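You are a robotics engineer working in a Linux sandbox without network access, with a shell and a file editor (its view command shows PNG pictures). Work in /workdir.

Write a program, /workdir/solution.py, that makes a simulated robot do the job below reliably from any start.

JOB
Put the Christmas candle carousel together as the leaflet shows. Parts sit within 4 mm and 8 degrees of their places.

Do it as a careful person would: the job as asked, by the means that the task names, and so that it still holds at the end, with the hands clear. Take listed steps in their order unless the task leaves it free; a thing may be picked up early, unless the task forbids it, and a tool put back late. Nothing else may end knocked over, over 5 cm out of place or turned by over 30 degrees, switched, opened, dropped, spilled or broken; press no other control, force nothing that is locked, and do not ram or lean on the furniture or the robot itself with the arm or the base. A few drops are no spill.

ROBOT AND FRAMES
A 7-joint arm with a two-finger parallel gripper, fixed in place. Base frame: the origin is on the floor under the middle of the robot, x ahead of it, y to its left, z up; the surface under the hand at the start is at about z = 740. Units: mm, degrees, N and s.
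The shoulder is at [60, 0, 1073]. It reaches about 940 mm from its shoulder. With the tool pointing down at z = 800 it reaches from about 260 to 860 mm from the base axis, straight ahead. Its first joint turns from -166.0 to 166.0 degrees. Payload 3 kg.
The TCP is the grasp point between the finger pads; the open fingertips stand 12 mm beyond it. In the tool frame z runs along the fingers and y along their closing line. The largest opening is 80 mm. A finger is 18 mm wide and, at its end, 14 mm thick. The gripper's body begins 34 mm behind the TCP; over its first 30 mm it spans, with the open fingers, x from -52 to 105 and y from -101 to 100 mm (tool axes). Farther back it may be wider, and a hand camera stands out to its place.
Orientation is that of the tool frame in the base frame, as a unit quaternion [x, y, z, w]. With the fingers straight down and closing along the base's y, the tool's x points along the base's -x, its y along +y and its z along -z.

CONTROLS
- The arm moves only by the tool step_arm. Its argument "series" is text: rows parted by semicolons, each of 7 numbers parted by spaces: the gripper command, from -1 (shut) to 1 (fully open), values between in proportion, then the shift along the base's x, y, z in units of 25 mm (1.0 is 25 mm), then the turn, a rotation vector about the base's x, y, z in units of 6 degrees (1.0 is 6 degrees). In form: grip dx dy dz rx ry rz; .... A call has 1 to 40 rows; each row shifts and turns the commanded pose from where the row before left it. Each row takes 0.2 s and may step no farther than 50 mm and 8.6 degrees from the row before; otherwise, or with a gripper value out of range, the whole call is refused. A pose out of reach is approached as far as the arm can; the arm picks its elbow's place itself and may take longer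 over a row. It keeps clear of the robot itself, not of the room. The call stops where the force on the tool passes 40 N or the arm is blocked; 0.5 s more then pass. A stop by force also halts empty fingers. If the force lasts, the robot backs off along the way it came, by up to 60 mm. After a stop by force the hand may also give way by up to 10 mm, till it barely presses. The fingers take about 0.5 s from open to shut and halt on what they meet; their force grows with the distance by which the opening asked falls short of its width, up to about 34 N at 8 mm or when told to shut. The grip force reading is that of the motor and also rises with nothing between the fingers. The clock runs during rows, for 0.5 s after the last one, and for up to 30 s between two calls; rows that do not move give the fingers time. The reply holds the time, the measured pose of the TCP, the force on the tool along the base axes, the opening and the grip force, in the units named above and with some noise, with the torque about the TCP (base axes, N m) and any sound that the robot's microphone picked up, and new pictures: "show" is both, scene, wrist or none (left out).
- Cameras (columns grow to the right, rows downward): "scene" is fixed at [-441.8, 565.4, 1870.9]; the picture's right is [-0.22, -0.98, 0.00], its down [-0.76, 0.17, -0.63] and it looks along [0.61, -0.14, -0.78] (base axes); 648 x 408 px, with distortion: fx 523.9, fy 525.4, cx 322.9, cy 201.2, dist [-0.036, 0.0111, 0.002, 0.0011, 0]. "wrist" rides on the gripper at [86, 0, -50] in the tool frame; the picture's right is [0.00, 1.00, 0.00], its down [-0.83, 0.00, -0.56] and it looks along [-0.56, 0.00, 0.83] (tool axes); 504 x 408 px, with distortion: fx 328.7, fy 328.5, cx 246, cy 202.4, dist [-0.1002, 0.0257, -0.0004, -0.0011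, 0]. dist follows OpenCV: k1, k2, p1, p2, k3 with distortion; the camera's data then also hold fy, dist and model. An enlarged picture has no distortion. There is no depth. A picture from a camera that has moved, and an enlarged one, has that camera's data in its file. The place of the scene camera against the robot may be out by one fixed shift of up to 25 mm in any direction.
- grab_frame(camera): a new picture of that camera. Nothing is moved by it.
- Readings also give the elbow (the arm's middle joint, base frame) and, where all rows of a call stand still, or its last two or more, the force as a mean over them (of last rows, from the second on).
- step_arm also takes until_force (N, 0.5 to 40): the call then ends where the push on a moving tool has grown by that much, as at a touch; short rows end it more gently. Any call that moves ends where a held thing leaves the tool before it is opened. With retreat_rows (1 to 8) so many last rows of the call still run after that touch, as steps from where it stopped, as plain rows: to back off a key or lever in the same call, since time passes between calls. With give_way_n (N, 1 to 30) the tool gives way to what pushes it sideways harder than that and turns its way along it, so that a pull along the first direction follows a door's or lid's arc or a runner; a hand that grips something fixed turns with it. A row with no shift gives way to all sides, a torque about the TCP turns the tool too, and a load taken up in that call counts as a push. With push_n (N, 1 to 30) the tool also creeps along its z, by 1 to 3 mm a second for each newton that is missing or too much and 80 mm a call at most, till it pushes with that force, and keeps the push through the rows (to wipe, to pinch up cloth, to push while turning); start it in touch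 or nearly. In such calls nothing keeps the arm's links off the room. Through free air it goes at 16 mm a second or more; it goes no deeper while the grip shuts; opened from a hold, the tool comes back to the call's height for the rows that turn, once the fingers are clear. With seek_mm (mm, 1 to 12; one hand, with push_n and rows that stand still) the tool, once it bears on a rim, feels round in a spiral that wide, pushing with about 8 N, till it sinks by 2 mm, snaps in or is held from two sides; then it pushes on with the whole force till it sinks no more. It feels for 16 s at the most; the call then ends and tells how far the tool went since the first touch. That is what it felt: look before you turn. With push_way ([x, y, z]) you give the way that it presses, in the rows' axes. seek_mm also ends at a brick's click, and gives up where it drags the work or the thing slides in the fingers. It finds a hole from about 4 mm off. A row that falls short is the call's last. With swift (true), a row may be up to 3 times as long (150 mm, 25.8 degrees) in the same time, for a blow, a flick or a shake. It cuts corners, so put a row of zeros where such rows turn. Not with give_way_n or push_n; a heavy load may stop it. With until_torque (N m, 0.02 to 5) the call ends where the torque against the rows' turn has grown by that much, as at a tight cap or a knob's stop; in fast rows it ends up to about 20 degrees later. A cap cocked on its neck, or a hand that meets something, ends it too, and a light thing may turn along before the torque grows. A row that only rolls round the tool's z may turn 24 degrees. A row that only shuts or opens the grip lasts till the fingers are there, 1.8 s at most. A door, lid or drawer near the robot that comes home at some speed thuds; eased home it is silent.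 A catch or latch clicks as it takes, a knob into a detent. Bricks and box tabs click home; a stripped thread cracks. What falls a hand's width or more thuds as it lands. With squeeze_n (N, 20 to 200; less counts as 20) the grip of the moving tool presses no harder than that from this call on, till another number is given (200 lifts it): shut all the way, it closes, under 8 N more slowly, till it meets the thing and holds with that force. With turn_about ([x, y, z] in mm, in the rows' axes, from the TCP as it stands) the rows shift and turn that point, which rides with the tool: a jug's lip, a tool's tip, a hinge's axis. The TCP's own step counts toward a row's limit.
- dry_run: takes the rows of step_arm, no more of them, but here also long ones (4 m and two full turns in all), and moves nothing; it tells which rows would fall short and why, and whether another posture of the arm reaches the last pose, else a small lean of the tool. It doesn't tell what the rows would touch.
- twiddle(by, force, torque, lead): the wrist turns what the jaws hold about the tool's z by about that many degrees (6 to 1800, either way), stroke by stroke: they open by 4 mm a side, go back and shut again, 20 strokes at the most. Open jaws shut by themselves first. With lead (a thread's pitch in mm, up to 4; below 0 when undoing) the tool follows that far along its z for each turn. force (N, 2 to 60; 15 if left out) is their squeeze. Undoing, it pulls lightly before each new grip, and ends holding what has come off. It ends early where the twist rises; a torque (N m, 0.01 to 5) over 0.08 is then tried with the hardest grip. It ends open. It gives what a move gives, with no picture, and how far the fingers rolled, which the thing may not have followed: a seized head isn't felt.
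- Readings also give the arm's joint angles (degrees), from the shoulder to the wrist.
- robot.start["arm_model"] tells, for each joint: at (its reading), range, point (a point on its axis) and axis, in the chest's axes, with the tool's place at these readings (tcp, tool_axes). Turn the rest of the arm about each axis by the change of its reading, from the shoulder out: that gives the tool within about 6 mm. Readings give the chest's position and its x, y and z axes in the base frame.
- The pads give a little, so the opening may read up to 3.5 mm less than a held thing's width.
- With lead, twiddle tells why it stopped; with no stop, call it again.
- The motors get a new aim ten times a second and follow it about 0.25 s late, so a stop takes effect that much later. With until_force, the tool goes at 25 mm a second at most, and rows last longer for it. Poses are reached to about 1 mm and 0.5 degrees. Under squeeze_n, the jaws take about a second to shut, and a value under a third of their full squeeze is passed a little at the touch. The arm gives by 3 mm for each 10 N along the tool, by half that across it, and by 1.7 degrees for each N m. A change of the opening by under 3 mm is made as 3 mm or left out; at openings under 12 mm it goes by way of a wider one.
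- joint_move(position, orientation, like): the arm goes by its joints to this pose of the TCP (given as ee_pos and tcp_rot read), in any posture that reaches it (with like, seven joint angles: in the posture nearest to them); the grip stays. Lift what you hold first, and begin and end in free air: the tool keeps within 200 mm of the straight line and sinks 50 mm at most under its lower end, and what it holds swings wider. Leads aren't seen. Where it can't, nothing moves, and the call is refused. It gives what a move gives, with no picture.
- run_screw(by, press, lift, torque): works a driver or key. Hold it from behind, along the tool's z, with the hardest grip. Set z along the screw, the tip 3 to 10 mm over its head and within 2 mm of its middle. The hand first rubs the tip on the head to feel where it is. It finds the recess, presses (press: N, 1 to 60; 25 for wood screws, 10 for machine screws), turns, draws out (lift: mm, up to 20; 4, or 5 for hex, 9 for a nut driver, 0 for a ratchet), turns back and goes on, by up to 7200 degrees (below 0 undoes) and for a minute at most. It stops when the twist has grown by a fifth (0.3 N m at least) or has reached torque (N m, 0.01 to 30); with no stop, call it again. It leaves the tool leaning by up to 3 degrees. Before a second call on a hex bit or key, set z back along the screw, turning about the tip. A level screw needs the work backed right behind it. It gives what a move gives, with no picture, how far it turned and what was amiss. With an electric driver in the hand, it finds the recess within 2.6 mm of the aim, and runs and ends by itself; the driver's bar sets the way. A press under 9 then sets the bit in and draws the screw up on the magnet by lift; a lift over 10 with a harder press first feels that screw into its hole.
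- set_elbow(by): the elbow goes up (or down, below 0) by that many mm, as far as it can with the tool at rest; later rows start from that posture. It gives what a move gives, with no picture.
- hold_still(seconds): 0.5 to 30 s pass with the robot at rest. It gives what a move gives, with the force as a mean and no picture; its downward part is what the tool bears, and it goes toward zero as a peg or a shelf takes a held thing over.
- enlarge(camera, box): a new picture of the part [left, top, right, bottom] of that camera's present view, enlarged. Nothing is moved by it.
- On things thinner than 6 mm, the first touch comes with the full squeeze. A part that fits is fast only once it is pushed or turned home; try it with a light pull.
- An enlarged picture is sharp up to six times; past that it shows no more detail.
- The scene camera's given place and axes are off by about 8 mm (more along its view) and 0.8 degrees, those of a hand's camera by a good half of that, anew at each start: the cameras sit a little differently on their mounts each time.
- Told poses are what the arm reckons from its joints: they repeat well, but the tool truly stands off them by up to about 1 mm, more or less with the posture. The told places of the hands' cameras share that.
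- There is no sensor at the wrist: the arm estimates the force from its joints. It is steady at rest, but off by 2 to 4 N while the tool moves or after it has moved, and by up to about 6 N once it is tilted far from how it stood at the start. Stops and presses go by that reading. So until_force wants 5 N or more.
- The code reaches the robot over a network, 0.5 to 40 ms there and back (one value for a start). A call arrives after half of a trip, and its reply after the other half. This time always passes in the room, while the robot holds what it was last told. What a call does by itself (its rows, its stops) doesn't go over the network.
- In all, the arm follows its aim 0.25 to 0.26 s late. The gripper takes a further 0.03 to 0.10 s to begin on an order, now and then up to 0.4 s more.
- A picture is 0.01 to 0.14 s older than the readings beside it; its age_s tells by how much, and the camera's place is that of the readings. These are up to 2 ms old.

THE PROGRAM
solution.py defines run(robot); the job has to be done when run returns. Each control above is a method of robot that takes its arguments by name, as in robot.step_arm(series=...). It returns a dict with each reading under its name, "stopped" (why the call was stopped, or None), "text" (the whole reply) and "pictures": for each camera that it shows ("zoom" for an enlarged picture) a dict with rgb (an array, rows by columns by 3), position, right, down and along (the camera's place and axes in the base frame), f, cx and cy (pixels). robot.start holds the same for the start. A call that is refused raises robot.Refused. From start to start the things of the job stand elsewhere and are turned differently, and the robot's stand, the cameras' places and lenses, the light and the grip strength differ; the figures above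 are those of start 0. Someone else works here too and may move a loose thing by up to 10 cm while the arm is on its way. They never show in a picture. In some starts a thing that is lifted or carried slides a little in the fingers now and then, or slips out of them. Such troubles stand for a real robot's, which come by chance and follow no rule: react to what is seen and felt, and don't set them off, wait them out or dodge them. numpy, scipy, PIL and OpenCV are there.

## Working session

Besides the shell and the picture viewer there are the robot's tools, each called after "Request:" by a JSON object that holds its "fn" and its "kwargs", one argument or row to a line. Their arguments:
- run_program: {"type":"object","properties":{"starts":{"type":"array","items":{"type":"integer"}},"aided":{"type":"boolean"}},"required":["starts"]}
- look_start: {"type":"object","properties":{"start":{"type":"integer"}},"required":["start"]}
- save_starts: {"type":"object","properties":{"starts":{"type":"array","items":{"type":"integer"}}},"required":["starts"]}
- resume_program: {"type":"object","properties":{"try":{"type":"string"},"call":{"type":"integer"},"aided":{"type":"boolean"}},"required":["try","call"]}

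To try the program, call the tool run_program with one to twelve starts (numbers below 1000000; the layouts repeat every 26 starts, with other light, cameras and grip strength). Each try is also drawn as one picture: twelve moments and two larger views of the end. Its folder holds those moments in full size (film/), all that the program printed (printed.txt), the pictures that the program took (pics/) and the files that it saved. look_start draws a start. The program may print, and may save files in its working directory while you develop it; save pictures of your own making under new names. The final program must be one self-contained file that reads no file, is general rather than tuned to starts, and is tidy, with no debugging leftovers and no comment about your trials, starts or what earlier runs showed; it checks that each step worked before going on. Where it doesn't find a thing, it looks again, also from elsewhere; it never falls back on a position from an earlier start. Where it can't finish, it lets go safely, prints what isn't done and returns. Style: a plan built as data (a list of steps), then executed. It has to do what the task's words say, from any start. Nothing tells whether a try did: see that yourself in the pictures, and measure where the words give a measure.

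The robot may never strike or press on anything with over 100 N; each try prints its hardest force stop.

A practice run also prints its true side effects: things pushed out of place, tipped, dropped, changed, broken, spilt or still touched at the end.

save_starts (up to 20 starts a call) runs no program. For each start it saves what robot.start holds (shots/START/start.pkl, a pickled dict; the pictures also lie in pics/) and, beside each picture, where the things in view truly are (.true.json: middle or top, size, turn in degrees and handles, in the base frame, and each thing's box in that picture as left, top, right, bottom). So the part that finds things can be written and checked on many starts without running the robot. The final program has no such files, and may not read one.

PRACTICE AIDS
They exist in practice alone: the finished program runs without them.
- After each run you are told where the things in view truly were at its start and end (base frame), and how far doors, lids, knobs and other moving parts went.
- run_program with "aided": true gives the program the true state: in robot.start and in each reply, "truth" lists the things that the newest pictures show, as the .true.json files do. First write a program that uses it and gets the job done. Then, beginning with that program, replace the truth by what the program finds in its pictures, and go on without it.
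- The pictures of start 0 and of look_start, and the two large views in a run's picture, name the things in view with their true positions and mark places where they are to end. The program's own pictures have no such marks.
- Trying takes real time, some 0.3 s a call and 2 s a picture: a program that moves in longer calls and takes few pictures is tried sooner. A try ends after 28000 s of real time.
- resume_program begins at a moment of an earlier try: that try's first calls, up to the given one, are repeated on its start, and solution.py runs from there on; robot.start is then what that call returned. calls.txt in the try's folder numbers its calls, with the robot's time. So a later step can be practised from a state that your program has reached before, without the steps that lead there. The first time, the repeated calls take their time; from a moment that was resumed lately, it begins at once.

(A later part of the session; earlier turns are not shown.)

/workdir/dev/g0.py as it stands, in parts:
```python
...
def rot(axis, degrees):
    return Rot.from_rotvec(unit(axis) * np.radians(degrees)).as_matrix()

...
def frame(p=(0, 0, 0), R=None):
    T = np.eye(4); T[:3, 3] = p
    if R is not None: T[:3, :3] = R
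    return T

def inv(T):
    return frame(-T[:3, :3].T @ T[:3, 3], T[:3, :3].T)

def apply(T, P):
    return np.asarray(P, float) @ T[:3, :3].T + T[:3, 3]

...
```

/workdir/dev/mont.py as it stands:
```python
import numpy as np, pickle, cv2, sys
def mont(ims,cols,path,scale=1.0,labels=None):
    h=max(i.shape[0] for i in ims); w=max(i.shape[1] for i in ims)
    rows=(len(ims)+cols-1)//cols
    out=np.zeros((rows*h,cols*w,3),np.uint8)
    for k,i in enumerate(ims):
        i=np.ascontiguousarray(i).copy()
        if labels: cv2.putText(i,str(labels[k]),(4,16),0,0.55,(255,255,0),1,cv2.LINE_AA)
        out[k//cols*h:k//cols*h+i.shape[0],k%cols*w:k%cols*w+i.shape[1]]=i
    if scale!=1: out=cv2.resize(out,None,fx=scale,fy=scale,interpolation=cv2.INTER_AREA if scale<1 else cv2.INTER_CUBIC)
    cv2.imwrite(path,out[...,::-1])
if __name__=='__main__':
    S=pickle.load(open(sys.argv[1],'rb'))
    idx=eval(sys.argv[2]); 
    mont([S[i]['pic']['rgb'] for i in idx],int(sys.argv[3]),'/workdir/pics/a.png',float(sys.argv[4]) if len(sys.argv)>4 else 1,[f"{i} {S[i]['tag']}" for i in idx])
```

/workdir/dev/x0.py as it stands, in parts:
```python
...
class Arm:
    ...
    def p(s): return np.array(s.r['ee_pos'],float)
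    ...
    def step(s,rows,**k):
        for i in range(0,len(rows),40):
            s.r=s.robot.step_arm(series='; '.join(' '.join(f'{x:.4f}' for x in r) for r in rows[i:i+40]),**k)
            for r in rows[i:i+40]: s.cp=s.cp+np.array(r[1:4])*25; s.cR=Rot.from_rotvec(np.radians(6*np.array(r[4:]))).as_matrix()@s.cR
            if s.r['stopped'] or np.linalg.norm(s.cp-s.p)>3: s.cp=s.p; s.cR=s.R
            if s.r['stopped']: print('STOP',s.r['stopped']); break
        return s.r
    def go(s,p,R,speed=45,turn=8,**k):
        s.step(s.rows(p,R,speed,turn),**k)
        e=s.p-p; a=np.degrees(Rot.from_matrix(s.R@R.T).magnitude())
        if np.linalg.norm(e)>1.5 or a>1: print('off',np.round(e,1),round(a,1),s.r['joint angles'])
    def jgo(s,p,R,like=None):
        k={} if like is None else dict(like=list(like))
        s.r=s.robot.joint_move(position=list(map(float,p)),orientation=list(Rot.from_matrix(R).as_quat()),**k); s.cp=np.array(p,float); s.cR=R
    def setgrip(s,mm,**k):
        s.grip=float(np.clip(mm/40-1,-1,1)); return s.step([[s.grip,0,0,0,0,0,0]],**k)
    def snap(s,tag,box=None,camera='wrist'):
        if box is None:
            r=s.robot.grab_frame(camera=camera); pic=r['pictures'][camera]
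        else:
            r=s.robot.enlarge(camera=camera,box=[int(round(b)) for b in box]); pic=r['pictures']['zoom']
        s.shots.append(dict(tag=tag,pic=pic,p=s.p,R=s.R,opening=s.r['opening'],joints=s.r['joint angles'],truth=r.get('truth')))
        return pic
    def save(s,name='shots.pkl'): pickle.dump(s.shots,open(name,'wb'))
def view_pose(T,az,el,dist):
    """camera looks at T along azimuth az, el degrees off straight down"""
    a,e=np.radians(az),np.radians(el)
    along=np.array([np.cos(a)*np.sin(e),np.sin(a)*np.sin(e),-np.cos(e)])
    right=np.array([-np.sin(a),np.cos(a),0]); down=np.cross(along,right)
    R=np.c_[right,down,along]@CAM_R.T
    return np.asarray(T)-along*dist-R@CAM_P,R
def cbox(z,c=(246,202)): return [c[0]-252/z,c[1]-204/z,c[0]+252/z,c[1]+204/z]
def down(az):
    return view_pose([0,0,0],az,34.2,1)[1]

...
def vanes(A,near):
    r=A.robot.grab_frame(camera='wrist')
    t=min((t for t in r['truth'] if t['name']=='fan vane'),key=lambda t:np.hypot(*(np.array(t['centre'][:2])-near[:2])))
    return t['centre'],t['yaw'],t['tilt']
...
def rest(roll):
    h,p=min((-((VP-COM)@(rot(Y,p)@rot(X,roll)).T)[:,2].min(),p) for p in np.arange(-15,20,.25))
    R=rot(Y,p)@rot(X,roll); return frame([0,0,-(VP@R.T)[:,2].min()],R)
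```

```bash
cd /workdir; cat > dev/t.py <<'EOF'
def run(robot):
    np.set_printoptions(suppress=True,precision=1,linewidth=200)
    A=Arm(robot)
    def over(p,R,z=1000):
        A.go(A.cp*[1,1,0]+[0,0,z],A.cR); A.jgo(np.array(p)*[1,1,0]+[0,0,z],R,like=[np.degrees(np.arctan2(p[1],p[0])),0,0,130,0,50,0])
    rack=np.array([474.5,-299.6,740])
    for o,yaw,roll0,spot,pre in (([582.81,-320.13,740],-3.9,-90,-104,0),([539.28,-255.83,740],54.6,-79.7,0,12)):
        V=frame(o,rot(Z,yaw))@rest(roll0)
        R=down(yaw); p=apply(V,[1,0,2]); p[2]=740+13.5
        A.setgrip(50); over(p,R); A.go(p+[0,0,25],R); A.go(p,R,speed=10); A.snap('at'); A.setgrip(0,squeeze_n=20); print('grip',A.r['opening'],A.r['grasp_force'])
        A.go(p+[0,0,60],R,speed=15); A.snap('up'); print(vanes(A,p))
        G=inv(frame(p,R))@V
        # blade across the rack, pointing +x
        Rv=rot(Y,-12)@rot(X,roll0+pre); W=frame(rack+[-25-16,spot,0],Rv)
        P=apply(frame([0,0,10],rot(X,28)),[[x,5.3+(x-11)*.235,t] for x in (16,40,66) for t in(-1.2,1.2)])
        W[2,3]+=762.7-apply(W,P)[:,2].min(); T=W@inv(G)
        over(T[:3,3],T[:3,:3],860); A.go(T[:3,3]+[0,0,15],T[:3,:3]); A.go(T[:3,3],T[:3,:3],speed=5); A.snap('held'); print(vanes(A,W[:3,3]))
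        A.setgrip(38); A.snap('o38'); print(vanes(A,W[:3,3])); A.setgrip(60); A.snap('o60'); print(vanes(A,W[:3,3]))
        A.go(A.cp+[0,0,60],A.cR,speed=15); A.snap('left'); c,y,t=vanes(A,W[:3,3]); print(c,y,t,W[:3,3])
        A.go(*view_pose(W[:3,3]+[20,0,0],0,30,200)); A.snap('z',cbox(2.5))
        A.go(*view_pose(W[:3,3]+[20,0,0],60,50,200)); A.snap('z',cbox(2.5))
    A.save()
EOF
cat dev/g0.py dev/x0.py dev/t.py > solution.py
```

```text
(no output)
```

Request:
{"fn": "run_program", "kwargs": {
  "starts": [1],
  "aided": true
}}

```text
start 1: the program ran to its end; ended at 43 s after 58 calls; force stops 0; side effects: none; picture: runs/010_start1/film.png
truly, at the start (base frame, mm): carousel base middle [478.0, -5.0, 768.0], turned -12.0 degrees; carousel turntable middle [611.0, 246.0, 813.0], turned 14.0 degrees; wooden tree middle [486.0, 465.0, 769.0], turned 29.0 degrees; wooden tree middle [738.0, 408.0, 769.0], turned 79.0 degrees; wooden snowman middle [319.0, 45.0, 764.0], turned -54.0 degrees; carousel post middle [451.0, 362.0, 811.0], turned -106.0 degrees; carousel candle middle [421.0, 255.0, 781.0], turned -106.0 degrees; carousel post middle [436.0, 309.0, 811.0], turned -106.0 degrees; carousel candle middle [406.0, 203.0, 781.0], turned -106.0 degrees; carousel bridge middle [303.0, 290.0, 746.0], turned 109.0 degrees; fan hub middle [387.0, -366.0, 762.0], turned 177.0 degrees; fan vane middle [332.0, -199.0, 752.0], turned 162.0 degrees; fan vane middle [678.0, 116.0, 752.0], turned 43.0 degrees; fan vane middle [559.0, -224.0, 751.0], turned 55.0 degrees; fan vane middle [356.0, -453.0, 751.0], turned -158.0 degrees; fan vane middle [620.0, -320.0, 752.0], turned -4.0 degrees
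truly, at the end (base frame, mm): carousel base middle [478.0, -5.0, 768.0], turned -12.0 degrees; carousel turntable middle [611.0, 246.0, 813.0], turned 14.0 degrees; wooden tree middle [486.0, 465.0, 769.0], turned 29.0 degrees; wooden tree middle [738.0, 408.0, 769.0], turned 79.0 degrees; wooden snowman middle [319.0, 45.0, 764.0], turned -54.0 degrees; carousel post middle [451.0, 362.0, 811.0], turned -106.0 degrees; carousel candle middle [421.0, 255.0, 781.0], turned -106.0 degrees; carousel post middle [436.0, 309.0, 811.0], turned -106.0 degrees; carousel candle middle [406.0, 203.0, 781.0], turned -106.0 degrees; carousel bridge middle [303.0, 290.0, 746.0], turned 109.0 degrees; fan hub middle [387.0, -366.0, 762.0], turned 177.0 degrees; fan vane middle [332.0, -199.0, 752.0], turned 162.0 degrees; fan vane middle [678.0, 116.0, 752.0], turned 43.0 degrees; fan vane middle [471.0, -297.0, 758.0], turned 1.0 degrees; fan vane middle [356.0, -453.0, 751.0], turned -158.0 degrees; fan vane middle [472.0, -403.0, 758.0], turned -4.0 degrees
grip 31.5 17.7
([620.0, -320.0, 813.0], -5.0, 90)
([471.0, -401.0, 774.0], -1.0, 89)
([472.0, -403.0, 758.0], -4.0, 28)
([472.0, -403.0, 758.0], -4.0, 28)
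[472.0, -403.0, 758.0] -4.0 28 [ 433.5 -403.6  765.5]
grip 31.5 17.8
([559.0, -224.0, 811.0], 54.0, 80)
([470.0, -297.0, 770.0], -1.0, 68)
([471.0, -297.0, 758.0], 1.0, 28)
([471.0, -297.0, 758.0], 1.0, 28)
[471.0, -297.0, 758.0] 1.0 28 [ 433.5 -299.6  760.6]
```

```bash
cd /workdir; python3 dev/mont.py runs/010_start1/shots.pkl "range(16)" 4 0.8; cat runs/010_start1/calls.txt | cut -c1-170 | head -30
```

```text
1 0.9 s step_arm
2 1.9 s step_arm
3 5.0 s joint_move
4 6.5 s step_arm
5 7.7 s step_arm
6 7.7 s grab_frame
7 9.0 s step_arm
8 10.4 s step_arm
9 10.4 s grab_frame
10 10.5 s grab_frame
11 11.4 s step_arm
12 13.3 s joint_move
13 14.2 s step_arm
14 15.6 s step_arm
15 15.6 s grab_frame
16 15.7 s grab_frame
17 16.6 s step_arm
18 16.6 s grab_frame
19 16.7 s grab_frame
20 17.6 s step_arm
21 17.7 s grab_frame
22 17.7 s grab_frame
23 19.1 s step_arm
24 19.1 s grab_frame
25 19.2 s grab_frame
26 20.1 s step_arm
27 20.2 s enlarge
28 22.3 s step_arm
29 22.3 s enlarge
30 23.3 s step_arm
```

View /workdir/pics/a.png

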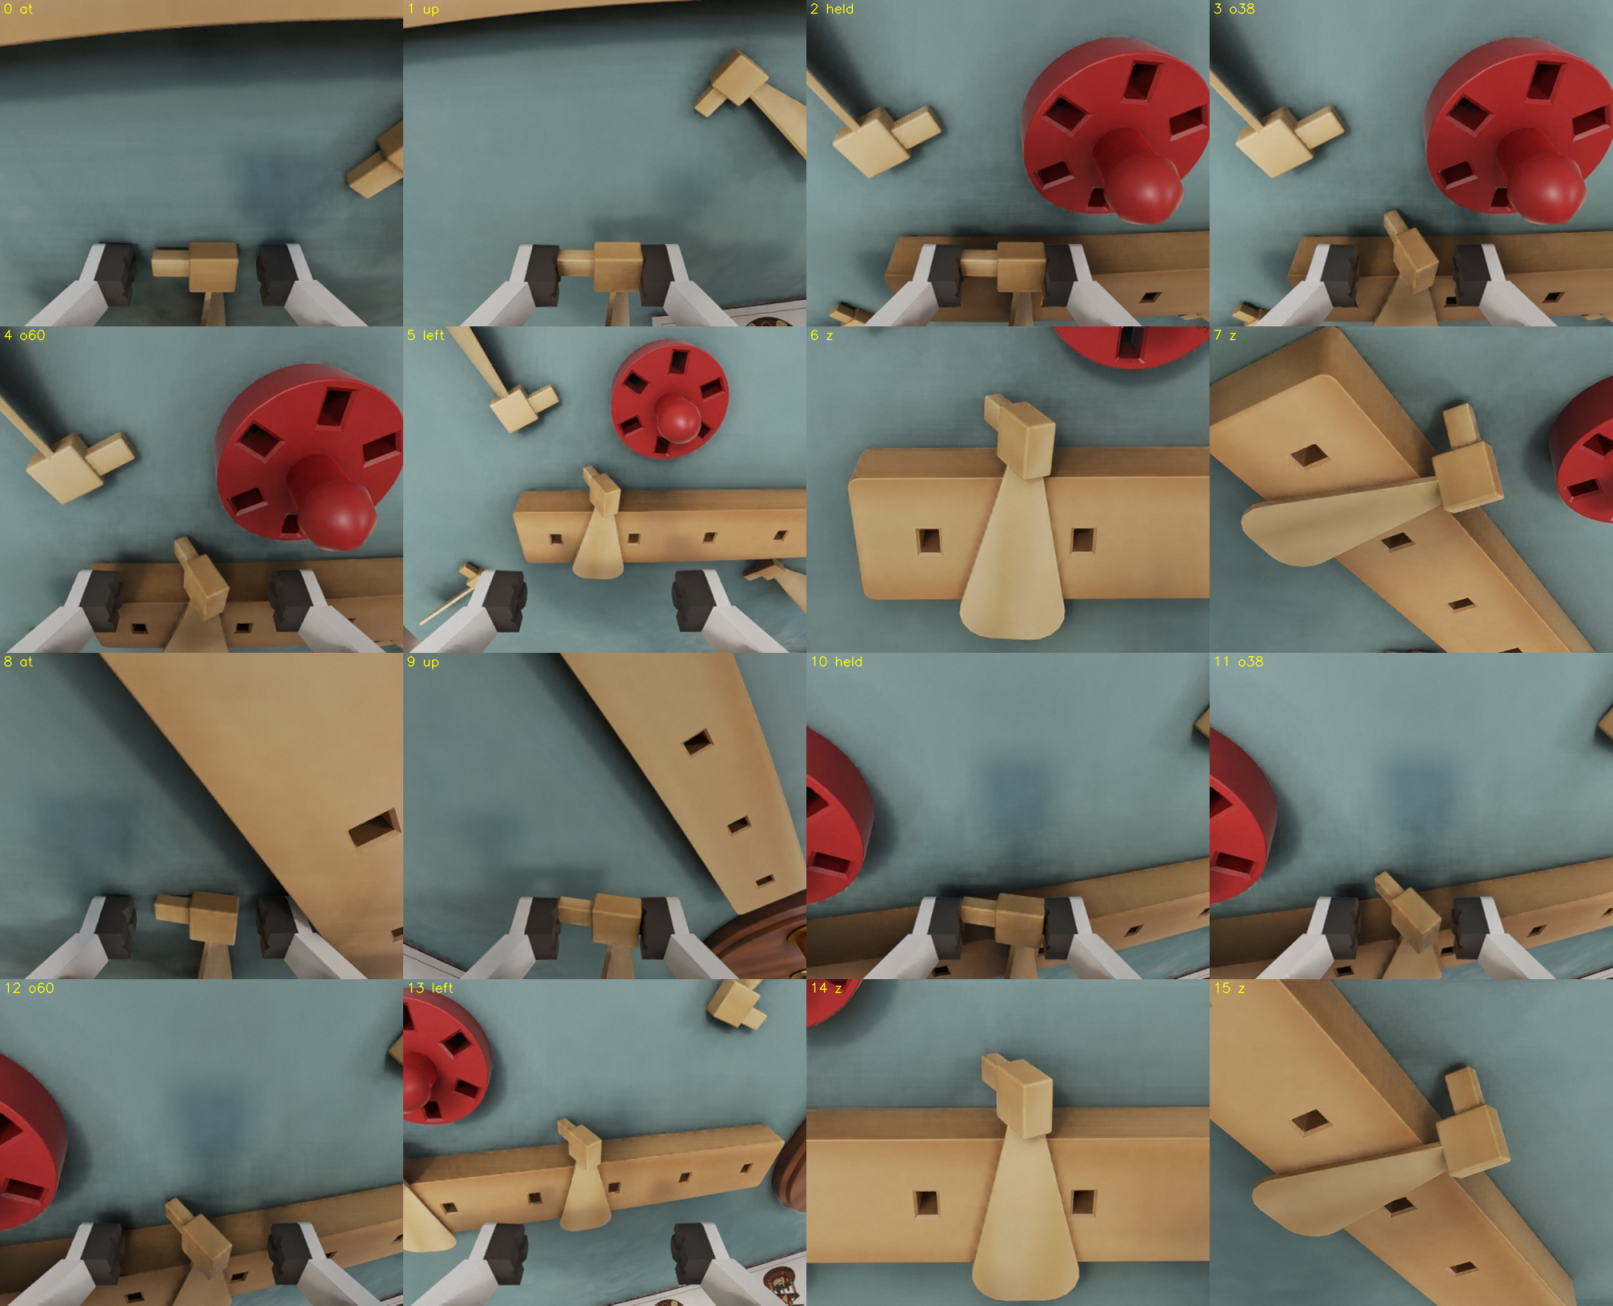

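```bash
cd /workdir
cat > dev/t.py <<'EOF'
def run(robot):
    np.set_printoptions(suppress=True,precision=1,linewidth=200)
    A=Arm(robot); A.grip=.5
    def over(p,R,z=1080):
        A.go(A.cp*[1,1,0]+[0,0,z],A.cR); A.jgo(np.array(p)*[1,1,0]+[0,0,z],R,like=[np.degrees(np.arctan2(p[1],p[0])),0,0,130,0,50,0])
    def tr(name,near):
        r=A.robot.grab_frame(camera='wrist'); A.shots.append(dict(tag=name,pic=r['pictures']['wrist'],p=A.p,R=A.R,opening=A.r['opening']))
        c=[t for t in r['truth'] if name in t['name']]
        if not c: return None
        t=min(c,key=lambda t:np.linalg.norm(np.array(t['centre'])-near)); return t['centre'],t['yaw'],t['tilt']
    B=frame([477.8,-4.6,740],rot(Z,-12.1))
    def move(name,P,h,az,tilt,w,goal,depth,az2,off=(0,0)):
        R=down(az)@rot(Y,tilt); p=apply(P,[*off,h]); A.setgrip(w+16); over(p,R); A.go(p+[0,0,25],R); A.go(p,R,speed=10); A.setgrip(0,squeeze_n=34)
        o=A.r['opening'],A.r['grasp_force']; A.go(p+[0,0,40],R,speed=10); print(name,o,'held',tr(name,p),'want',P[:3,3])
        T=goal@inv(P)@frame(p,R)
        if az2 is not None: T=frame(apply(goal,[0,0,h]),down(az2)@rot(Y,tilt))
        p,R=T[:3,3],T[:3,:3]; over(p,R); A.go(p+[0,0,depth+6],R); f0=A.robot.hold_still(seconds=.5)['ft_force']; print('  hover',tr(name,p),'goal',goal[:3,3],f0)
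        A.go(p+[0,0,-2],R,speed=3,until_force=8); print('  in',A.p-p,A.r['ft_force'],A.r.get('sound'),tr(name,p))
        A.go(A.cp+[0,0,-3],R,speed=1,until_force=15); print('  push',A.p-p,A.r['ft_force'])
        A.setgrip(w+8); A.go(A.cp+[0,0,60],R,speed=15); print('  end',tr(name,p))
    F=lambda x,y,z=740,yaw=0:frame([x,y,z],rot(Z,yaw))
    move('turntable',F(611,246,yaw=14),125,22,0,8,B@F(0,0,22),35,-12.1+8)
    TT=B@F(0,0,22)@F(0,0,0,-12.1+8-22+14+12.1)
    for name,P,h,w,k,az in (('snow',F(319,45),38,21,0,8),('tree',F(486,465),31,25,1,44),('tree',F(738,408),31,25,2,29)):
        a=60+120*k; G=TT@F(34*np.cos(np.radians(a)),34*np.sin(np.radians(a)),8); phi=a-12.1
        move(name,P,h,az,12,w,G,10,[phi-30,phi+30,phi+30][k])
    for P,s in ((F(421,255,746),1),(F(406,203,746),-1)): move('candle',P,48,-16,0,14,B@F(0,78*s,23),15,-12.1)
    for P,s in ((F(451,362,758.5),1),(F(436,309,758.5),-1)): move('post',P,86,-16,0,19,B@F(74*s,0,20),16,-12.1+(30 if s>0 else 50))
    move('bridge',F(303,290,yaw=109),14,109,0,28,B@F(0,0,110.5),60,None,(34,0))
    move('hub',F(386.6,-365.2,yaw=177),15,-3,0,58,B@F(0,0,155),16,-12.1)
    A.save()
EOF
cat dev/g0.py dev/x0.py dev/t.py > solution.py
```

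```text
(no output)
```

Request:
{"fn": "resume_program", "kwargs": {
  "try": "runs/010_start1",
  "call": 58,
  "aided": true
}}

```text
start 1: the program crashed; ended at 119 s after 60 calls; force stops 0; side effects: none; picture: runs/011_start1/film.png
truly, at the start (base frame, mm): carousel base middle [478.0, -5.0, 768.0], turned -12.0 degrees; carousel turntable middle [611.0, 246.0, 813.0], turned 14.0 degrees; wooden tree middle [486.0, 465.0, 769.0], turned 29.0 degrees; wooden tree middle [738.0, 408.0, 769.0], turned 79.0 degrees; wooden snowman middle [319.0, 45.0, 764.0], turned -54.0 degrees; carousel post middle [451.0, 362.0, 811.0], turned -106.0 degrees; carousel candle middle [421.0, 255.0, 781.0], turned -106.0 degrees; carousel post middle [436.0, 309.0, 811.0], turned -106.0 degrees; carousel candle middle [406.0, 203.0, 781.0], turned -106.0 degrees; carousel bridge middle [303.0, 290.0, 746.0], turned 109.0 degrees; fan hub middle [387.0, -366.0, 762.0], turned 177.0 degrees; fan vane middle [332.0, -199.0, 752.0], turned 162.0 degrees; fan vane middle [678.0, 116.0, 752.0], turned 43.0 degrees; fan vane middle [559.0, -224.0, 751.0], turned 55.0 degrees; fan vane middle [356.0, -453.0, 751.0], turned -158.0 degrees; fan vane middle [620.0, -320.0, 752.0], turned -4.0 degrees
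truly, at the end (base frame, mm): carousel base middle [478.0, -5.0, 768.0], turned -12.0 degrees; carousel turntable middle [479.0, -5.0, 837.0], turned -13.0 degrees; wooden tree middle [446.0, 3.0, 801.0], turned -177.0 degrees; wooden snowman middle [501.0, 20.0, 796.0], turned -45.0 degrees; carousel post middle [451.0, 362.0, 811.0], turned -106.0 degrees; carousel candle middle [421.0, 255.0, 781.0], turned -106.0 degrees; carousel post middle [436.0, 309.0, 811.0], turned -106.0 degrees; carousel candle middle [406.0, 203.0, 781.0], turned -106.0 degrees; carousel bridge middle [303.0, 290.0, 746.0], turned 109.0 degrees; fan hub middle [387.0, -366.0, 762.0], turned 177.0 degrees; fan vane middle [332.0, -199.0, 752.0], turned 162.0 degrees; fan vane middle [678.0, 116.0, 752.0], turned 43.0 degrees; fan vane middle [471.0, -297.0, 758.0], turned 1.0 degrees; fan vane middle [356.0, -453.0, 751.0], turned -158.0 degrees; fan vane middle [472.0, -403.0, 758.0], turned -4.0 degrees; fan vane middle [564.0, -541.0, 752.0], turned -55.0 degrees
nged by as much as was asked; the commanded pose now lies on the row's line, as far along as the tool got
off [0.4 0.5 2.9] 0.3 [-2.0, 17.2, 4.9, 139.8, -7.7, 35.1, -8.2]
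  in [0.4 0.5 0.9] [0.1, 0.9, 1.6] None ([501.0, 21.0, 796.0], -44.0, 2)
off [ 0.3 -0.1  2.8] 0.5 [-1.7, 17.1, 4.6, 140.1, -8.4, 34.4, -7.4]
  push [0.7 0.4 0.7] [-0.9, 1.1, 8.6]
  end ([500.0, 20.0, 796.0], -44.0, 0)
tree (22.3, 26.5) held ([486.0, 465.0, 809.0], 29.0, 0) want [486. 465. 740.]
  hover ([445.0, 3.0, 815.0], -177.0, 0) goal [444.6   2.5 770. ] [0.1, -1.1, 0.6]
STOP stopped in row 6: the force on the tool changed by as much as was asked; the commanded pose now lies on the row's line, as far along as the tool got
off [ 0.3 -0.2  3.9] 0.3 [-81.6, -74.4, 103.5, 155.5, 108.0, 67.5, 101.5]
  in [ 0.3 -0.2  1.9] [-0.9, -0.4, 1.1] None ([445.0, 3.0, 801.0], -177.0, 0)
off [-0.2 -0.1  2.6] 0.5 [-81.2, -74.4, 103.8, 155.8, 109.0, 66.9, 101.2]
  push [ 0.1 -0.3  1.5] [-2.6, 1.1, 9.9]
  end ([446.0, 3.0, 801.0], -177.0, 0)
Traceback (most recent call last):
  File "solution.py", line 234, in run
    move(name,P,h,az,12,w,G,10,[phi-30,phi+30,phi+30][k])
    ~~~~^^^^^^^^^^^^^^^^^^^^^^^^^^^^^^^^^^^^^^^^^^^^^^^^^
  File "solution.py", line 221, in move
    R=down(az)@rot(Y,tilt); p=apply(P,[*off,h]); A.setgrip(w+16); over(p,R); A.go(p+[0,0,25],R); A.go(p,R,speed=10); A.setgrip(0,squeeze_n=34)
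                                                                  ~~~~^^^^^
  File "solution.py", line 213, in over
    A.go(A.cp*[1,1,0]+[0,0,z],A.cR); A.jgo(np.array(p)*[1,1,0]+[0,0,z],R,like=[np.degrees(np.arctan2(p[1],p[0])),0,0,130,0,50,0])
                                     ~~~~~^^^^^^^^^^^^^^^^^^^^^^^^^^^^^^^^^^^^^^^^^^^^^^^^^^^^^^^^^^^^^^^^^^^^^^^^^^^^^^^^^^^^^^^
  File "solution.py", line 170, in jgo
    s.r=s.robot.joint_move(position=list(map(float,p)),orientation=list(Rot.from_matrix(R).as_quat()),**k); s.cp=np.array(p,float); s.cR=R
        ~~~~~~~~~~~~~~~~~~^^^^^^^^^^^^^^^^^^^^^^^^^^^^^^^^^^^^^^^^^^^^^^^^^^^^^^^^^^^^^^^^^^^^^^^^^^^^^^^^
Refused: it found no way there; nothing moved
```

```bash
cd /workdir; grep -v STOP runs/011_start1/printed.txt | head -30; tail -5 runs/011_start1/calls.txt; ls runs/011_start1/pics | head -30
```

```text
turntable (8.0, 26.0) held ([611.0, 246.0, 854.0], 14.0, 0) want [611. 246. 740.]
  hover ([477.0, -5.0, 877.0], -12.0, 0) goal [477.8  -4.6 762. ] [0.1, 0.1, -0.8]
off [ 0.5 -0.2  3.7] 0.2 [-0.2, -1.8, -0.5, 152.9, 0.1, 29.1, 3.2]
  in [ 0.5 -0.2  1.7] [0.6, 0.5, 3.9] None ([478.0, -5.0, 838.0], -13.0, 0)
off [0.  0.3 3. ] 0.4 [-0.2, -1.8, -0.5, 152.9, -0.2, 29.0, 4.0]
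  push [0.5 0.1 1.7] [-1.2, -0.5, 10.6]
off [-0.6  0.1 -3.5] 0.2 [-0.2, -10.5, -0.5, 151.5, -0.3, 38.8, 3.6]
  end ([478.0, -5.0, 837.0], -13.0, 0)
snow (19.7, 25.7) held ([319.0, 45.0, 805.0], -54.0, 0) want [319.  45. 740.]
  hover ([500.0, 21.0, 811.0], -44.0, 0) goal [500.6  20.6 770. ] [0.7, 0.9, 0.8]
off [0.4 0.5 2.9] 0.3 [-2.0, 17.2, 4.9, 139.8, -7.7, 35.1, -8.2]
  in [0.4 0.5 0.9] [0.1, 0.9, 1.6] None ([501.0, 21.0, 796.0], -44.0, 2)
off [ 0.3 -0.1  2.8] 0.5 [-1.7, 17.1, 4.6, 140.1, -8.4, 34.4, -7.4]
  push [0.7 0.4 0.7] [-0.9, 1.1, 8.6]
  end ([500.0, 20.0, 796.0], -44.0, 0)
tree (22.3, 26.5) held ([486.0, 465.0, 809.0], 29.0, 0) want [486. 465. 740.]
  hover ([445.0, 3.0, 815.0], -177.0, 0) goal [444.6   2.5 770. ] [0.1, -1.1, 0.6]
off [ 0.3 -0.2  3.9] 0.3 [-81.6, -74.4, 103.5, 155.5, 108.0, 67.5, 101.5]
  in [ 0.3 -0.2  1.9] [-0.9, -0.4, 1.1] None ([445.0, 3.0, 801.0], -177.0, 0)
off [-0.2 -0.1  2.6] 0.5 [-81.2, -74.4, 103.8, 155.8, 109.0, 66.9, 101.2]
  push [ 0.1 -0.3  1.5] [-2.6, 1.1, 9.9]
  end ([446.0, 3.0, 801.0], -177.0, 0)
Traceback (most recent call last):
  File "solution.py", line 234, in run
    move(name,P,h,az,12,w,G,10,[phi-30,phi+30,phi+30][k])
    ~~~~^^^^^^^^^^^^^^^^^^^^^^^^^^^^^^^^^^^^^^^^^^^^^^^^^
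113 114.8 s step_arm
114 116.1 s step_arm
115 116.2 s grab_frame
116 117.1 s step_arm
117 118.7 s step_arm
066_zoom.json
066_zoom.png
076_wrist.json
076_wrist.png
082_wrist.json
082_wrist.png
084_wrist.json
084_wrist.png
089_wrist.json
089_wrist.png
098_wrist.json
098_wrist.png
104_wrist.json
104_wrist.png
107_wrist.json
107_wrist.png
111_wrist.json
111_wrist.png
121_wrist.json
121_wrist.png
128_wrist.json
128_wrist.png
130_wrist.json
130_wrist.png
135_wrist.json
135_wrist.png
```

View /workdir/runs/011_start1/film.png

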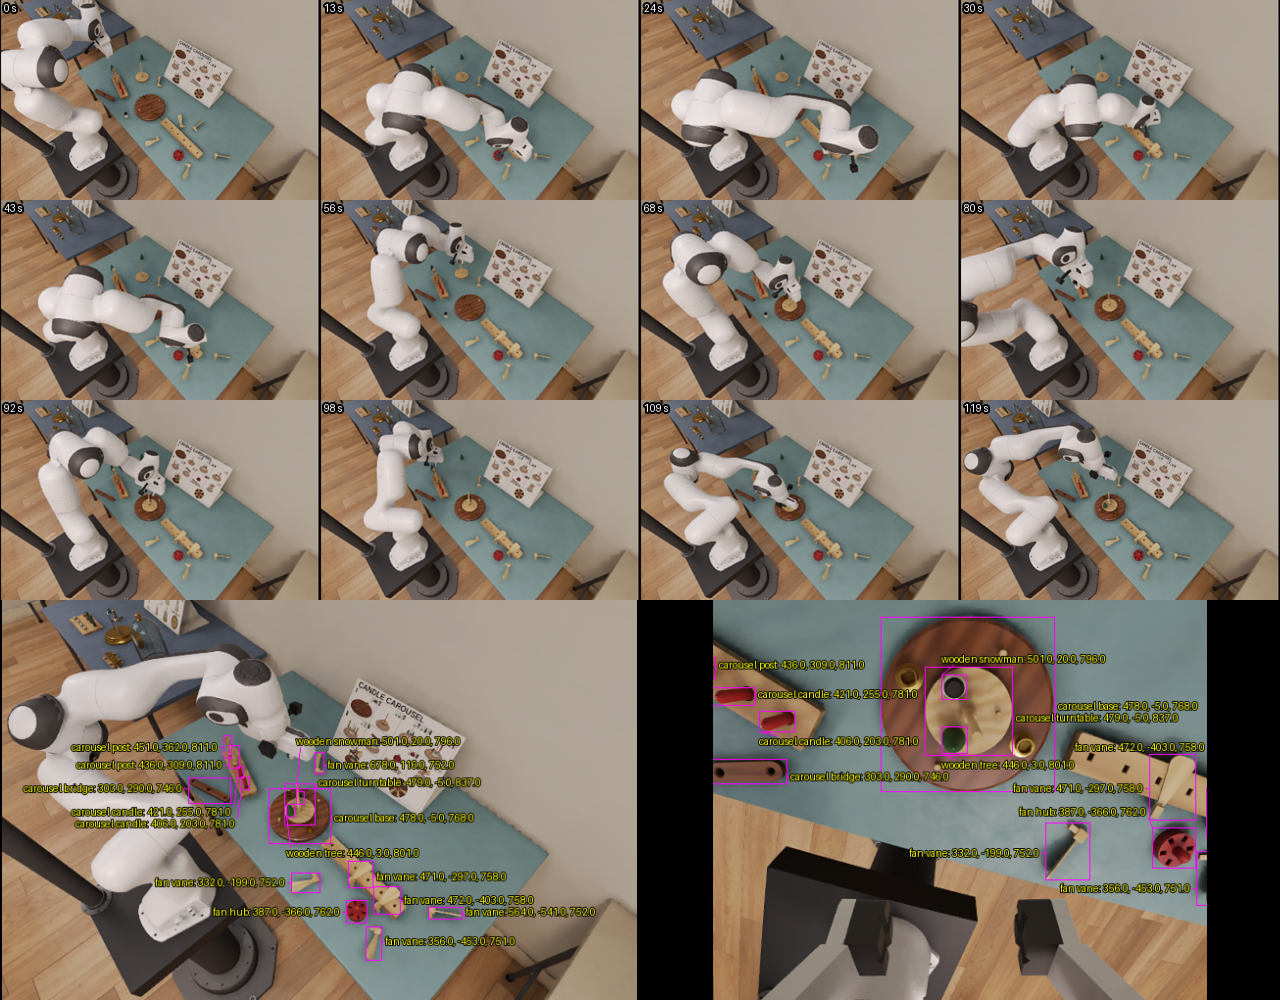

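```bash
cd /workdir; python3 - <<'EOF'
s=open('dev/t.py').read()
s=s.replace("    move('turntable',F(611,246,yaw=14),125,22,0,8,B@F(0,0,22),35,-12.1+8)\n","")
s=s.replace("TT=B@F(0,0,22)@F(0,0,0,-12.1+8-22+14+12.1)","TT=B@F(0,0,24)")
s=s.replace("(('snow',F(319,45),38,21,0,8),('tree',F(486,465),31,25,1,44),('tree',F(738,408),31,25,2,29))","(('tree',F(738,408),31,25,2,29-140),)")
s=s.replace("A.go(A.cp*[1,1,0]+[0,0,z],A.cR); A.jgo(np.array(p)*[1,1,0]+[0,0,z]","A.go(A.cp*[1,1,0]+[0,0,z],A.cR); A.jgo(np.array(p)*[1,1,0]+[0,0,z]").replace("z=1080","z=1020")
s=s.replace("    A.save()","""    print(A.robot.grab_frame(camera='scene')['truth'][1])
    A.go(*view_pose([477.8,-4.6,900],0,35,250)); A.snap('v')
    A.save()""")
open('dev/t.py','w').write(s)
s=open('dev/x0.py').read()
s=s.replace("print('STOP',s.r['stopped'])","print('STOP',s.r['stopped'][:50])").replace("if np.linalg.norm(e)>1.5 or a>1:","if np.linalg.norm(e)>5 or a>1.5:")
open('dev/x0.py','w').write(s)
EOF
cat dev/g0.py dev/x0.py dev/t.py > solution.py
```

```text
(no output)
```

Request:
{"fn": "resume_program", "kwargs": {
  "try": "runs/011_start1",
  "call": 117,
  "aided": true
}}

```text
start 1: the program ran to its end; ended at 282 s after 136 calls; force stops 4, the hardest at 53 N; side effects: none; picture: runs/012_start1/film.png
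truly, at the start (base frame, mm): carousel base middle [478.0, -5.0, 768.0], turned -12.0 degrees; carousel turntable middle [611.0, 246.0, 813.0], turned 14.0 degrees; wooden tree middle [486.0, 465.0, 769.0], turned 29.0 degrees; wooden tree middle [738.0, 408.0, 769.0], turned 79.0 degrees; wooden snowman middle [319.0, 45.0, 764.0], turned -54.0 degrees; carousel post middle [451.0, 362.0, 811.0], turned -106.0 degrees; carousel candle middle [421.0, 255.0, 781.0], turned -106.0 degrees; carousel post middle [436.0, 309.0, 811.0], turned -106.0 degrees; carousel candle middle [406.0, 203.0, 781.0], turned -106.0 degrees; carousel bridge middle [303.0, 290.0, 746.0], turned 109.0 degrees; fan hub middle [387.0, -366.0, 762.0], turned 177.0 degrees; fan vane middle [332.0, -199.0, 752.0], turned 162.0 degrees; fan vane middle [678.0, 116.0, 752.0], turned 43.0 degrees; fan vane middle [559.0, -224.0, 751.0], turned 55.0 degrees; fan vane middle [356.0, -453.0, 751.0], turned -158.0 degrees; fan vane middle [620.0, -320.0, 752.0], turned -4.0 degrees
truly, at the end (base frame, mm): carousel base middle [478.0, -5.0, 768.0], turned -12.0 degrees; carousel turntable middle [478.0, -5.0, 837.0], turned -11.0 degrees; wooden tree middle [445.0, 2.0, 801.0], turned -175.0 degrees; wooden tree middle [489.0, -37.0, 801.0], turned 148.0 degrees; wooden snowman middle [500.0, 21.0, 796.0], turned -43.0 degrees; carousel post middle [550.0, -20.0, 813.0], turned -71.0 degrees; carousel candle middle [421.0, 255.0, 781.0], turned -107.0 degrees; carousel post middle [406.0, 11.0, 813.0], turned -52.0 degrees; carousel candle middle [461.0, -81.0, 799.0], turned -114.0 degrees; carousel bridge middle [479.0, -4.0, 857.0], turned -12.0 degrees; fan hub middle [478.0, -5.0,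 907.0], turned 168.0 degrees; fan vane middle [332.0, -199.0, 752.0], turned 162.0 degrees; fan vane middle [678.0, 116.0, 752.0], turned 43.0 degrees; fan vane middle [471.0, -297.0, 758.0], turned 1.0 degrees; fan vane middle [356.0, -453.0, 751.0], turned -158.0 degrees; fan vane middle [472.0, -403.0, 758.0], turned -4.0 degrees
71.7 763. ] [0.0, -0.8, 2.1]
STOP stopped in row 3: the force on the tool changed by
off [ 1.5  0.6 66.9] 0.5 [-8.9, 3.6, 18.0, 148.6, -3.3, 28.3, 24.1]
  in [ 1.5  0.6 64.9] [-0.2, 0.0, 0.8] None ([406.0, 203.0, 781.0], -106.0, 0)
  push [ 1.9  0.5 64.9] [-1.2, -0.1, 6.7]
  end ([406.0, 203.0, 781.0], -106.0, 0)
candle (14.1, 25.6) held ([407.0, 202.0, 822.0], -106.0, 0) want [406. 203. 746.]
STOP stopped in row 5: the force on the tool passed its
off [ 0.6  0.5 44.4] 0.5 [-10.9, -0.9, -0.4, 154.4, 0.6, 26.7, 0.4]
  hover ([464.0, -81.0, 864.0], -102.0, 0) goal [461.4 -80.9 763. ] [-0.1, 0.7, 0.4]
STOP stopped in row 3: the force on the tool changed by
off [ 1.1  0.2 67. ] 0.6 [-10.9, -0.8, -0.5, 154.4, 1.2, 26.4, -0.3]
  in [ 1.1  0.2 65. ] [0.1, 1.9, 0.6] None ([464.0, -81.0, 863.0], -102.0, 0)
  push [ 1.3  0.5 64.6] [0.4, 1.1, 7.8]
  end ([461.0, -81.0, 799.0], -114.0, 0)
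post (18.1, 26.1) held ([451.0, 362.0, 851.0], -106.0, 0) want [451.  362.  758.5]
  hover ([551.0, -20.0, 834.0], -72.0, 1) goal [550.2 -20.1 760. ] [-0.4, -0.2, 1.4]
STOP stopped in row 8: the force on the tool changed by
  in [0.  0.3 1. ] [-1.7, 0.3, 1.0] None ([551.0, -20.0, 813.0], -72.0, 1)
  push [0.3 0.  1. ] [-3.3, -0.7, 7.6]
  end ([550.0, -20.0, 813.0], -71.0, 0)
post (18.1, 26.1) held ([436.0, 310.0, 850.0], -105.0, 0) want [436.  309.  758.5]
  hover ([407.0, 11.0, 834.0], -51.0, 0) goal [405.4  10.9 760. ] [-0.8, -1.1, 0.1]
STOP stopped in row 8: the force on the tool changed by
  in [ 1.3 -0.2  0.9] [-1.6, 0.6, 1.4] None ([407.0, 11.0, 813.0], -51.0, 1)
  push [ 1.3 -0.3  0.9] [-3.1, 1.4, 8.7]
  end ([406.0, 11.0, 813.0], -52.0, 0)
bridge (27.7, 26.0) held ([304.0, 290.0, 786.0], 109.0, 0) want [303. 290. 740.]
  hover ([478.0, -4.0, 923.0], -13.0, 0) goal [477.8  -4.6 850.5] [0.6, -0.9, -0.1]
STOP stopped in row 23: the force on the tool changed b
  in [ 1.3 -0.1  0. ] [-0.6, 0.4, 1.1] None ([479.0, -4.0, 857.0], -12.0, 0)
  push [ 1.2 -0.3 -0.1] [-1.2, 1.0, 6.9]
  end ([479.0, -4.0, 857.0], -12.0, 0)
hub (56.7, 25.8) held ([387.0, -365.0, 803.0], 177.0, 0) want [ 386.6 -365.2  740. ]
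  hover ([478.0, -4.0, 940.0], 168.0, 0) goal [477.8  -4.6 895. ] [0.5, -0.5, 0.1]
  in [ 0.2 -0.2 -2.1] [1.5, -0.4, 1.1] None ([478.0, -5.0, 916.0], 168.0, 0)
  push [ 0.5 -0.1 -5.3] [0.5, -0.3, 0.2]
  end ([478.0, -5.0, 907.0], 168.0, 0)
{'name': 'carousel turntable', 'centre': [478.0, -5.0, 837.0], 'size': [100.0, 100.0, 147.0], 'yaw': -11.0, 'tilt': 0, 'foot_top_z': [764.0, 911.0]}
```

```bash
cd /workdir; head -12 runs/012_start1/printed.txt; python3 dev/mont.py runs/012_start1/shots.pkl "range(36)" 6 0.55; tail -1 runs/012_start1/calls.txt
```

```text
tree (22.3, 25.6) held ([737.0, 407.0, 809.0], 79.0, 0) want [738. 408. 740.]
  hover ([489.0, -38.0, 817.0], 147.0, 0) goal [488.3 -37.  772. ] [0.6, -0.3, 1.2]
  in [-0.1 -0.3 -0.3] [-3.2, 0.1, 3.6] None ([489.0, -38.0, 801.0], 148.0, 1)
  push [ 0.7 -0.1 -0.5] [-5.2, 0.8, 10.4]
  end ([489.0, -37.0, 801.0], 148.0, 0)
STOP stopped in row 5: the force on the tool passed its
off [ 0.1 -0.1  9.6] 0.2 [-4.8, 14.6, 36.0, 147.5, -22.7, 22.1, 67.4]
STOP stopped in row 4: the force on the tool passed its
off [ 6.8  4.1 31.2] 4.2 [-5.4, 15.9, 35.2, 148.2, -23.8, 16.5, 67.0]
candle (0.0, 19.9) held ([421.0, 255.0, 781.0], -107.0, 0) want [421. 255. 746.]
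STOP stopped in row 5: the force on the tool passed its
off [ 0.5  0.8 44.2] 0.4 [-9.0, 3.4, 18.1, 148.7, -2.9, 28.2, 23.8]
253 282.1 s grab_frameTraceback (most recent call last):
  File "/workdir/dev/mont.py", line 15, in <module>
    mont([S[i]['pic']['rgb'] for i in idx],int(sys.argv[3]),'/workdir/pics/a.png',float(sys.argv[4]) if len(sys.argv)>4 else 1,[f"{i} {S[i]['tag']}" for i in idx])
          ~^^^
IndexError: list index out of range
```

View /workdir/pics/a.png

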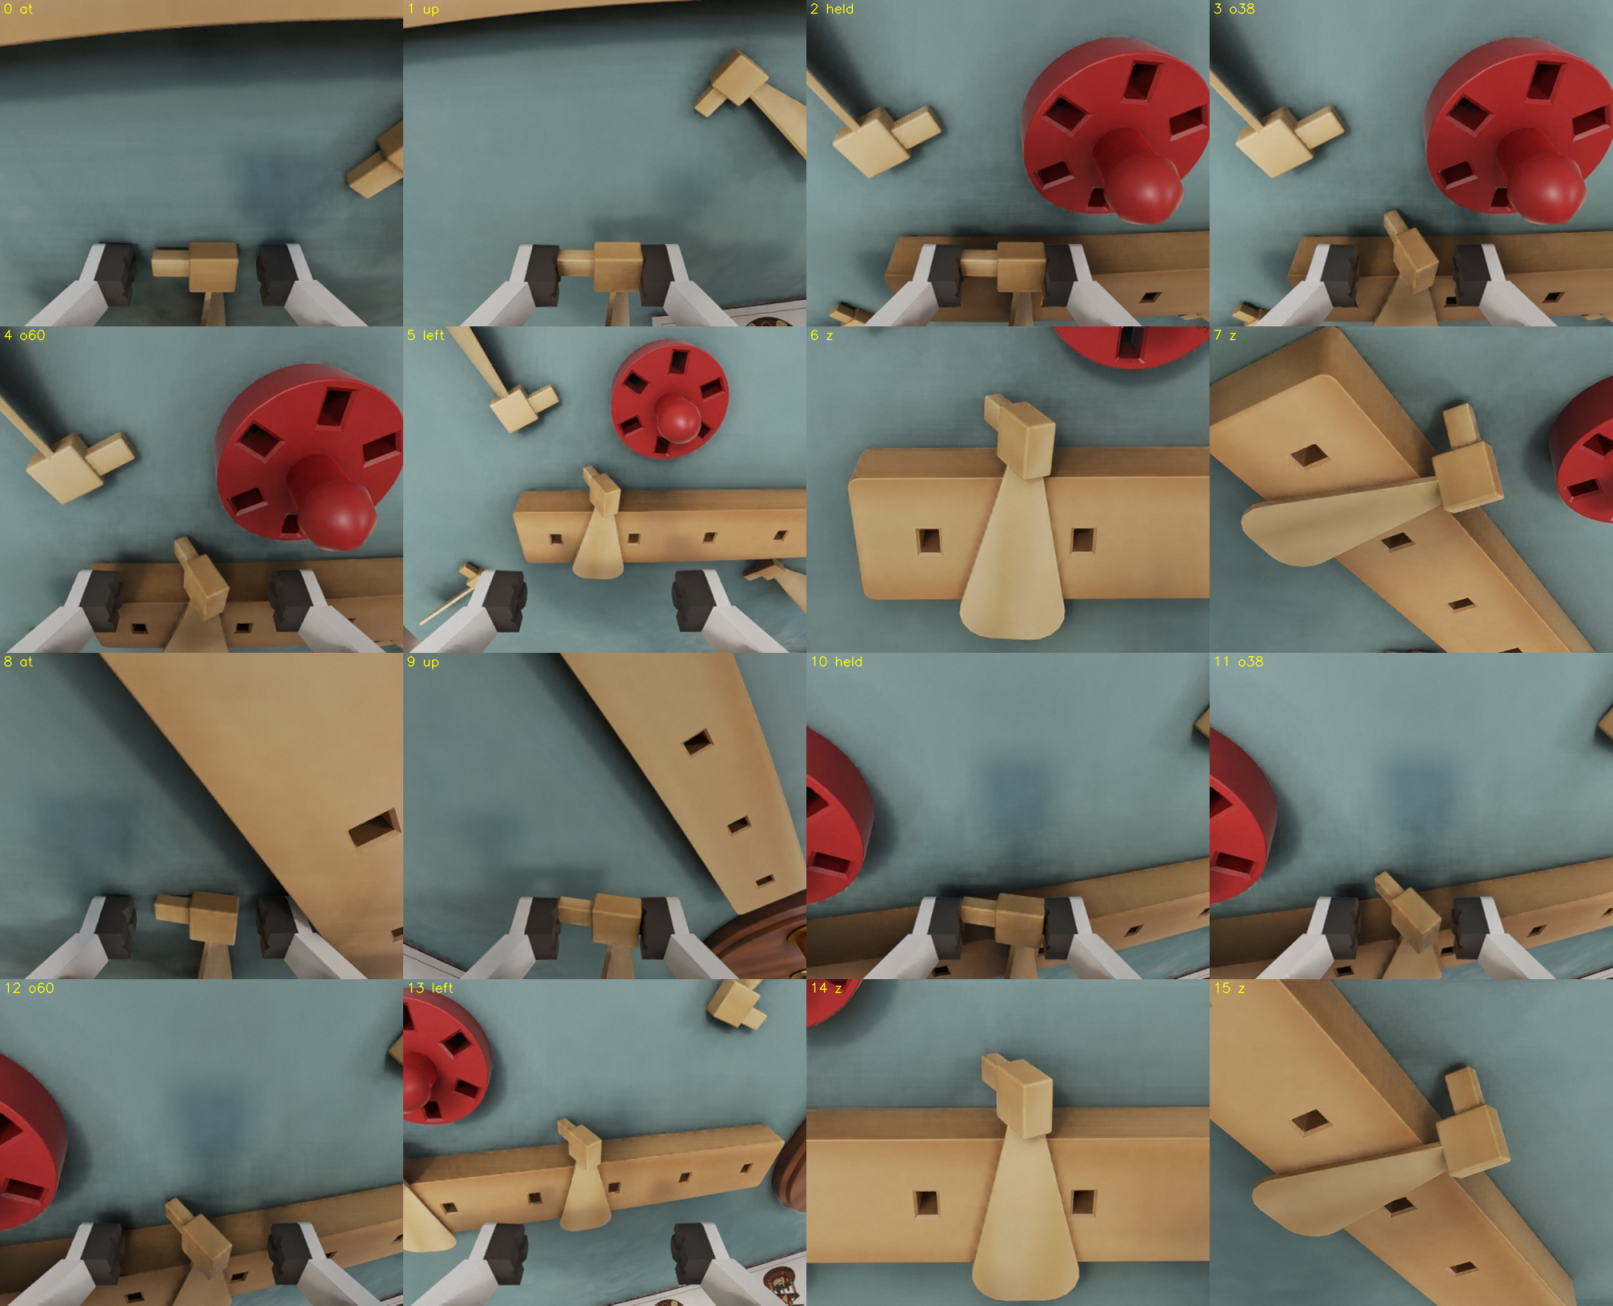

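```bash
cd /workdir
cat > dev/t.py <<'EOF'
def run(robot):
    np.set_printoptions(suppress=True,precision=1,linewidth=200)
    A=Arm(robot); A.grip=0
    def over(p,R,z=1020):
        A.go(A.cp*[1,1,0]+[0,0,z],A.cR); A.jgo(np.array(p)*[1,1,0]+[0,0,z],R,like=[np.degrees(np.arctan2(p[1],p[0])),0,0,130,0,50,0])
    def tr(name,near):
        r=A.robot.grab_frame(camera='wrist'); A.shots.append(dict(tag=name,pic=r['pictures']['wrist'],p=A.p,R=A.R,opening=A.r['opening']))
        c=[t for t in r['truth'] if name in t['name']]
        if not c: return None
        t=min(c,key=lambda t:np.linalg.norm(np.array(t['centre'])-near)); return t['centre'],t['yaw'],t['tilt']
    for c,yaw,mis,gx,gz,slot in (([472,-403,758],-4,0,2,10,-12),([471,-297,758],1,20,2,10,48)):
        Rv=rot(Z,yaw)@rot(X,-28); V=frame(c-Rv@[37.5,0,3],Rv)
        G=frame([gx,0,gz+12],down(0)); T=V@frame([0,0,14],rot(X,mis))@frame([0,0,-14])@G; p,R=T[:3,3],T[:3,:3]
        A.setgrip(26); over(p,R); A.go(p-25*R[:,2],R); A.go(p,R,speed=8); print('at',tr('vane',p)); A.setgrip(0,squeeze_n=20); print(A.r['opening'],tr('vane',p),A.r['ft_force'])
        A.go(p+[0,0,50],R,speed=10); print(A.r['opening'],tr('vane',p), apply(frame(A.p,A.R)@inv(G),[37.5,0,3]))
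        W=frame([477.9,-4.6,902.5],rot(Z,slot))@frame([21,0,0]); T=W@G; p,R=T[:3,3],T[:3,:3]
        over(p,R); A.go(p+[0,0,22],R); t=tr('vane',p); want=apply(W,[37.5,0,3+22]); print('hover',t,want,tr('hub',p))
        A.go(p+[0,0,9],R,speed=2,until_force=6); print('in',A.p-p,tr('vane',p),tr('hub',p))
        A.setgrip(16); print('open',tr('vane',p),tr('hub',p)); A.go(A.cp+[0,0,40],R,speed=10); print('end',tr('vane',p),tr('hub',p),apply(W,[37.5,0,3]))
    A.go(*view_pose([477.8,-4.6,900],0,45,250)); A.snap('v')
    A.save()
EOF
cat dev/g0.py dev/x0.py dev/t.py > solution.py
```

```text
(no output)
```

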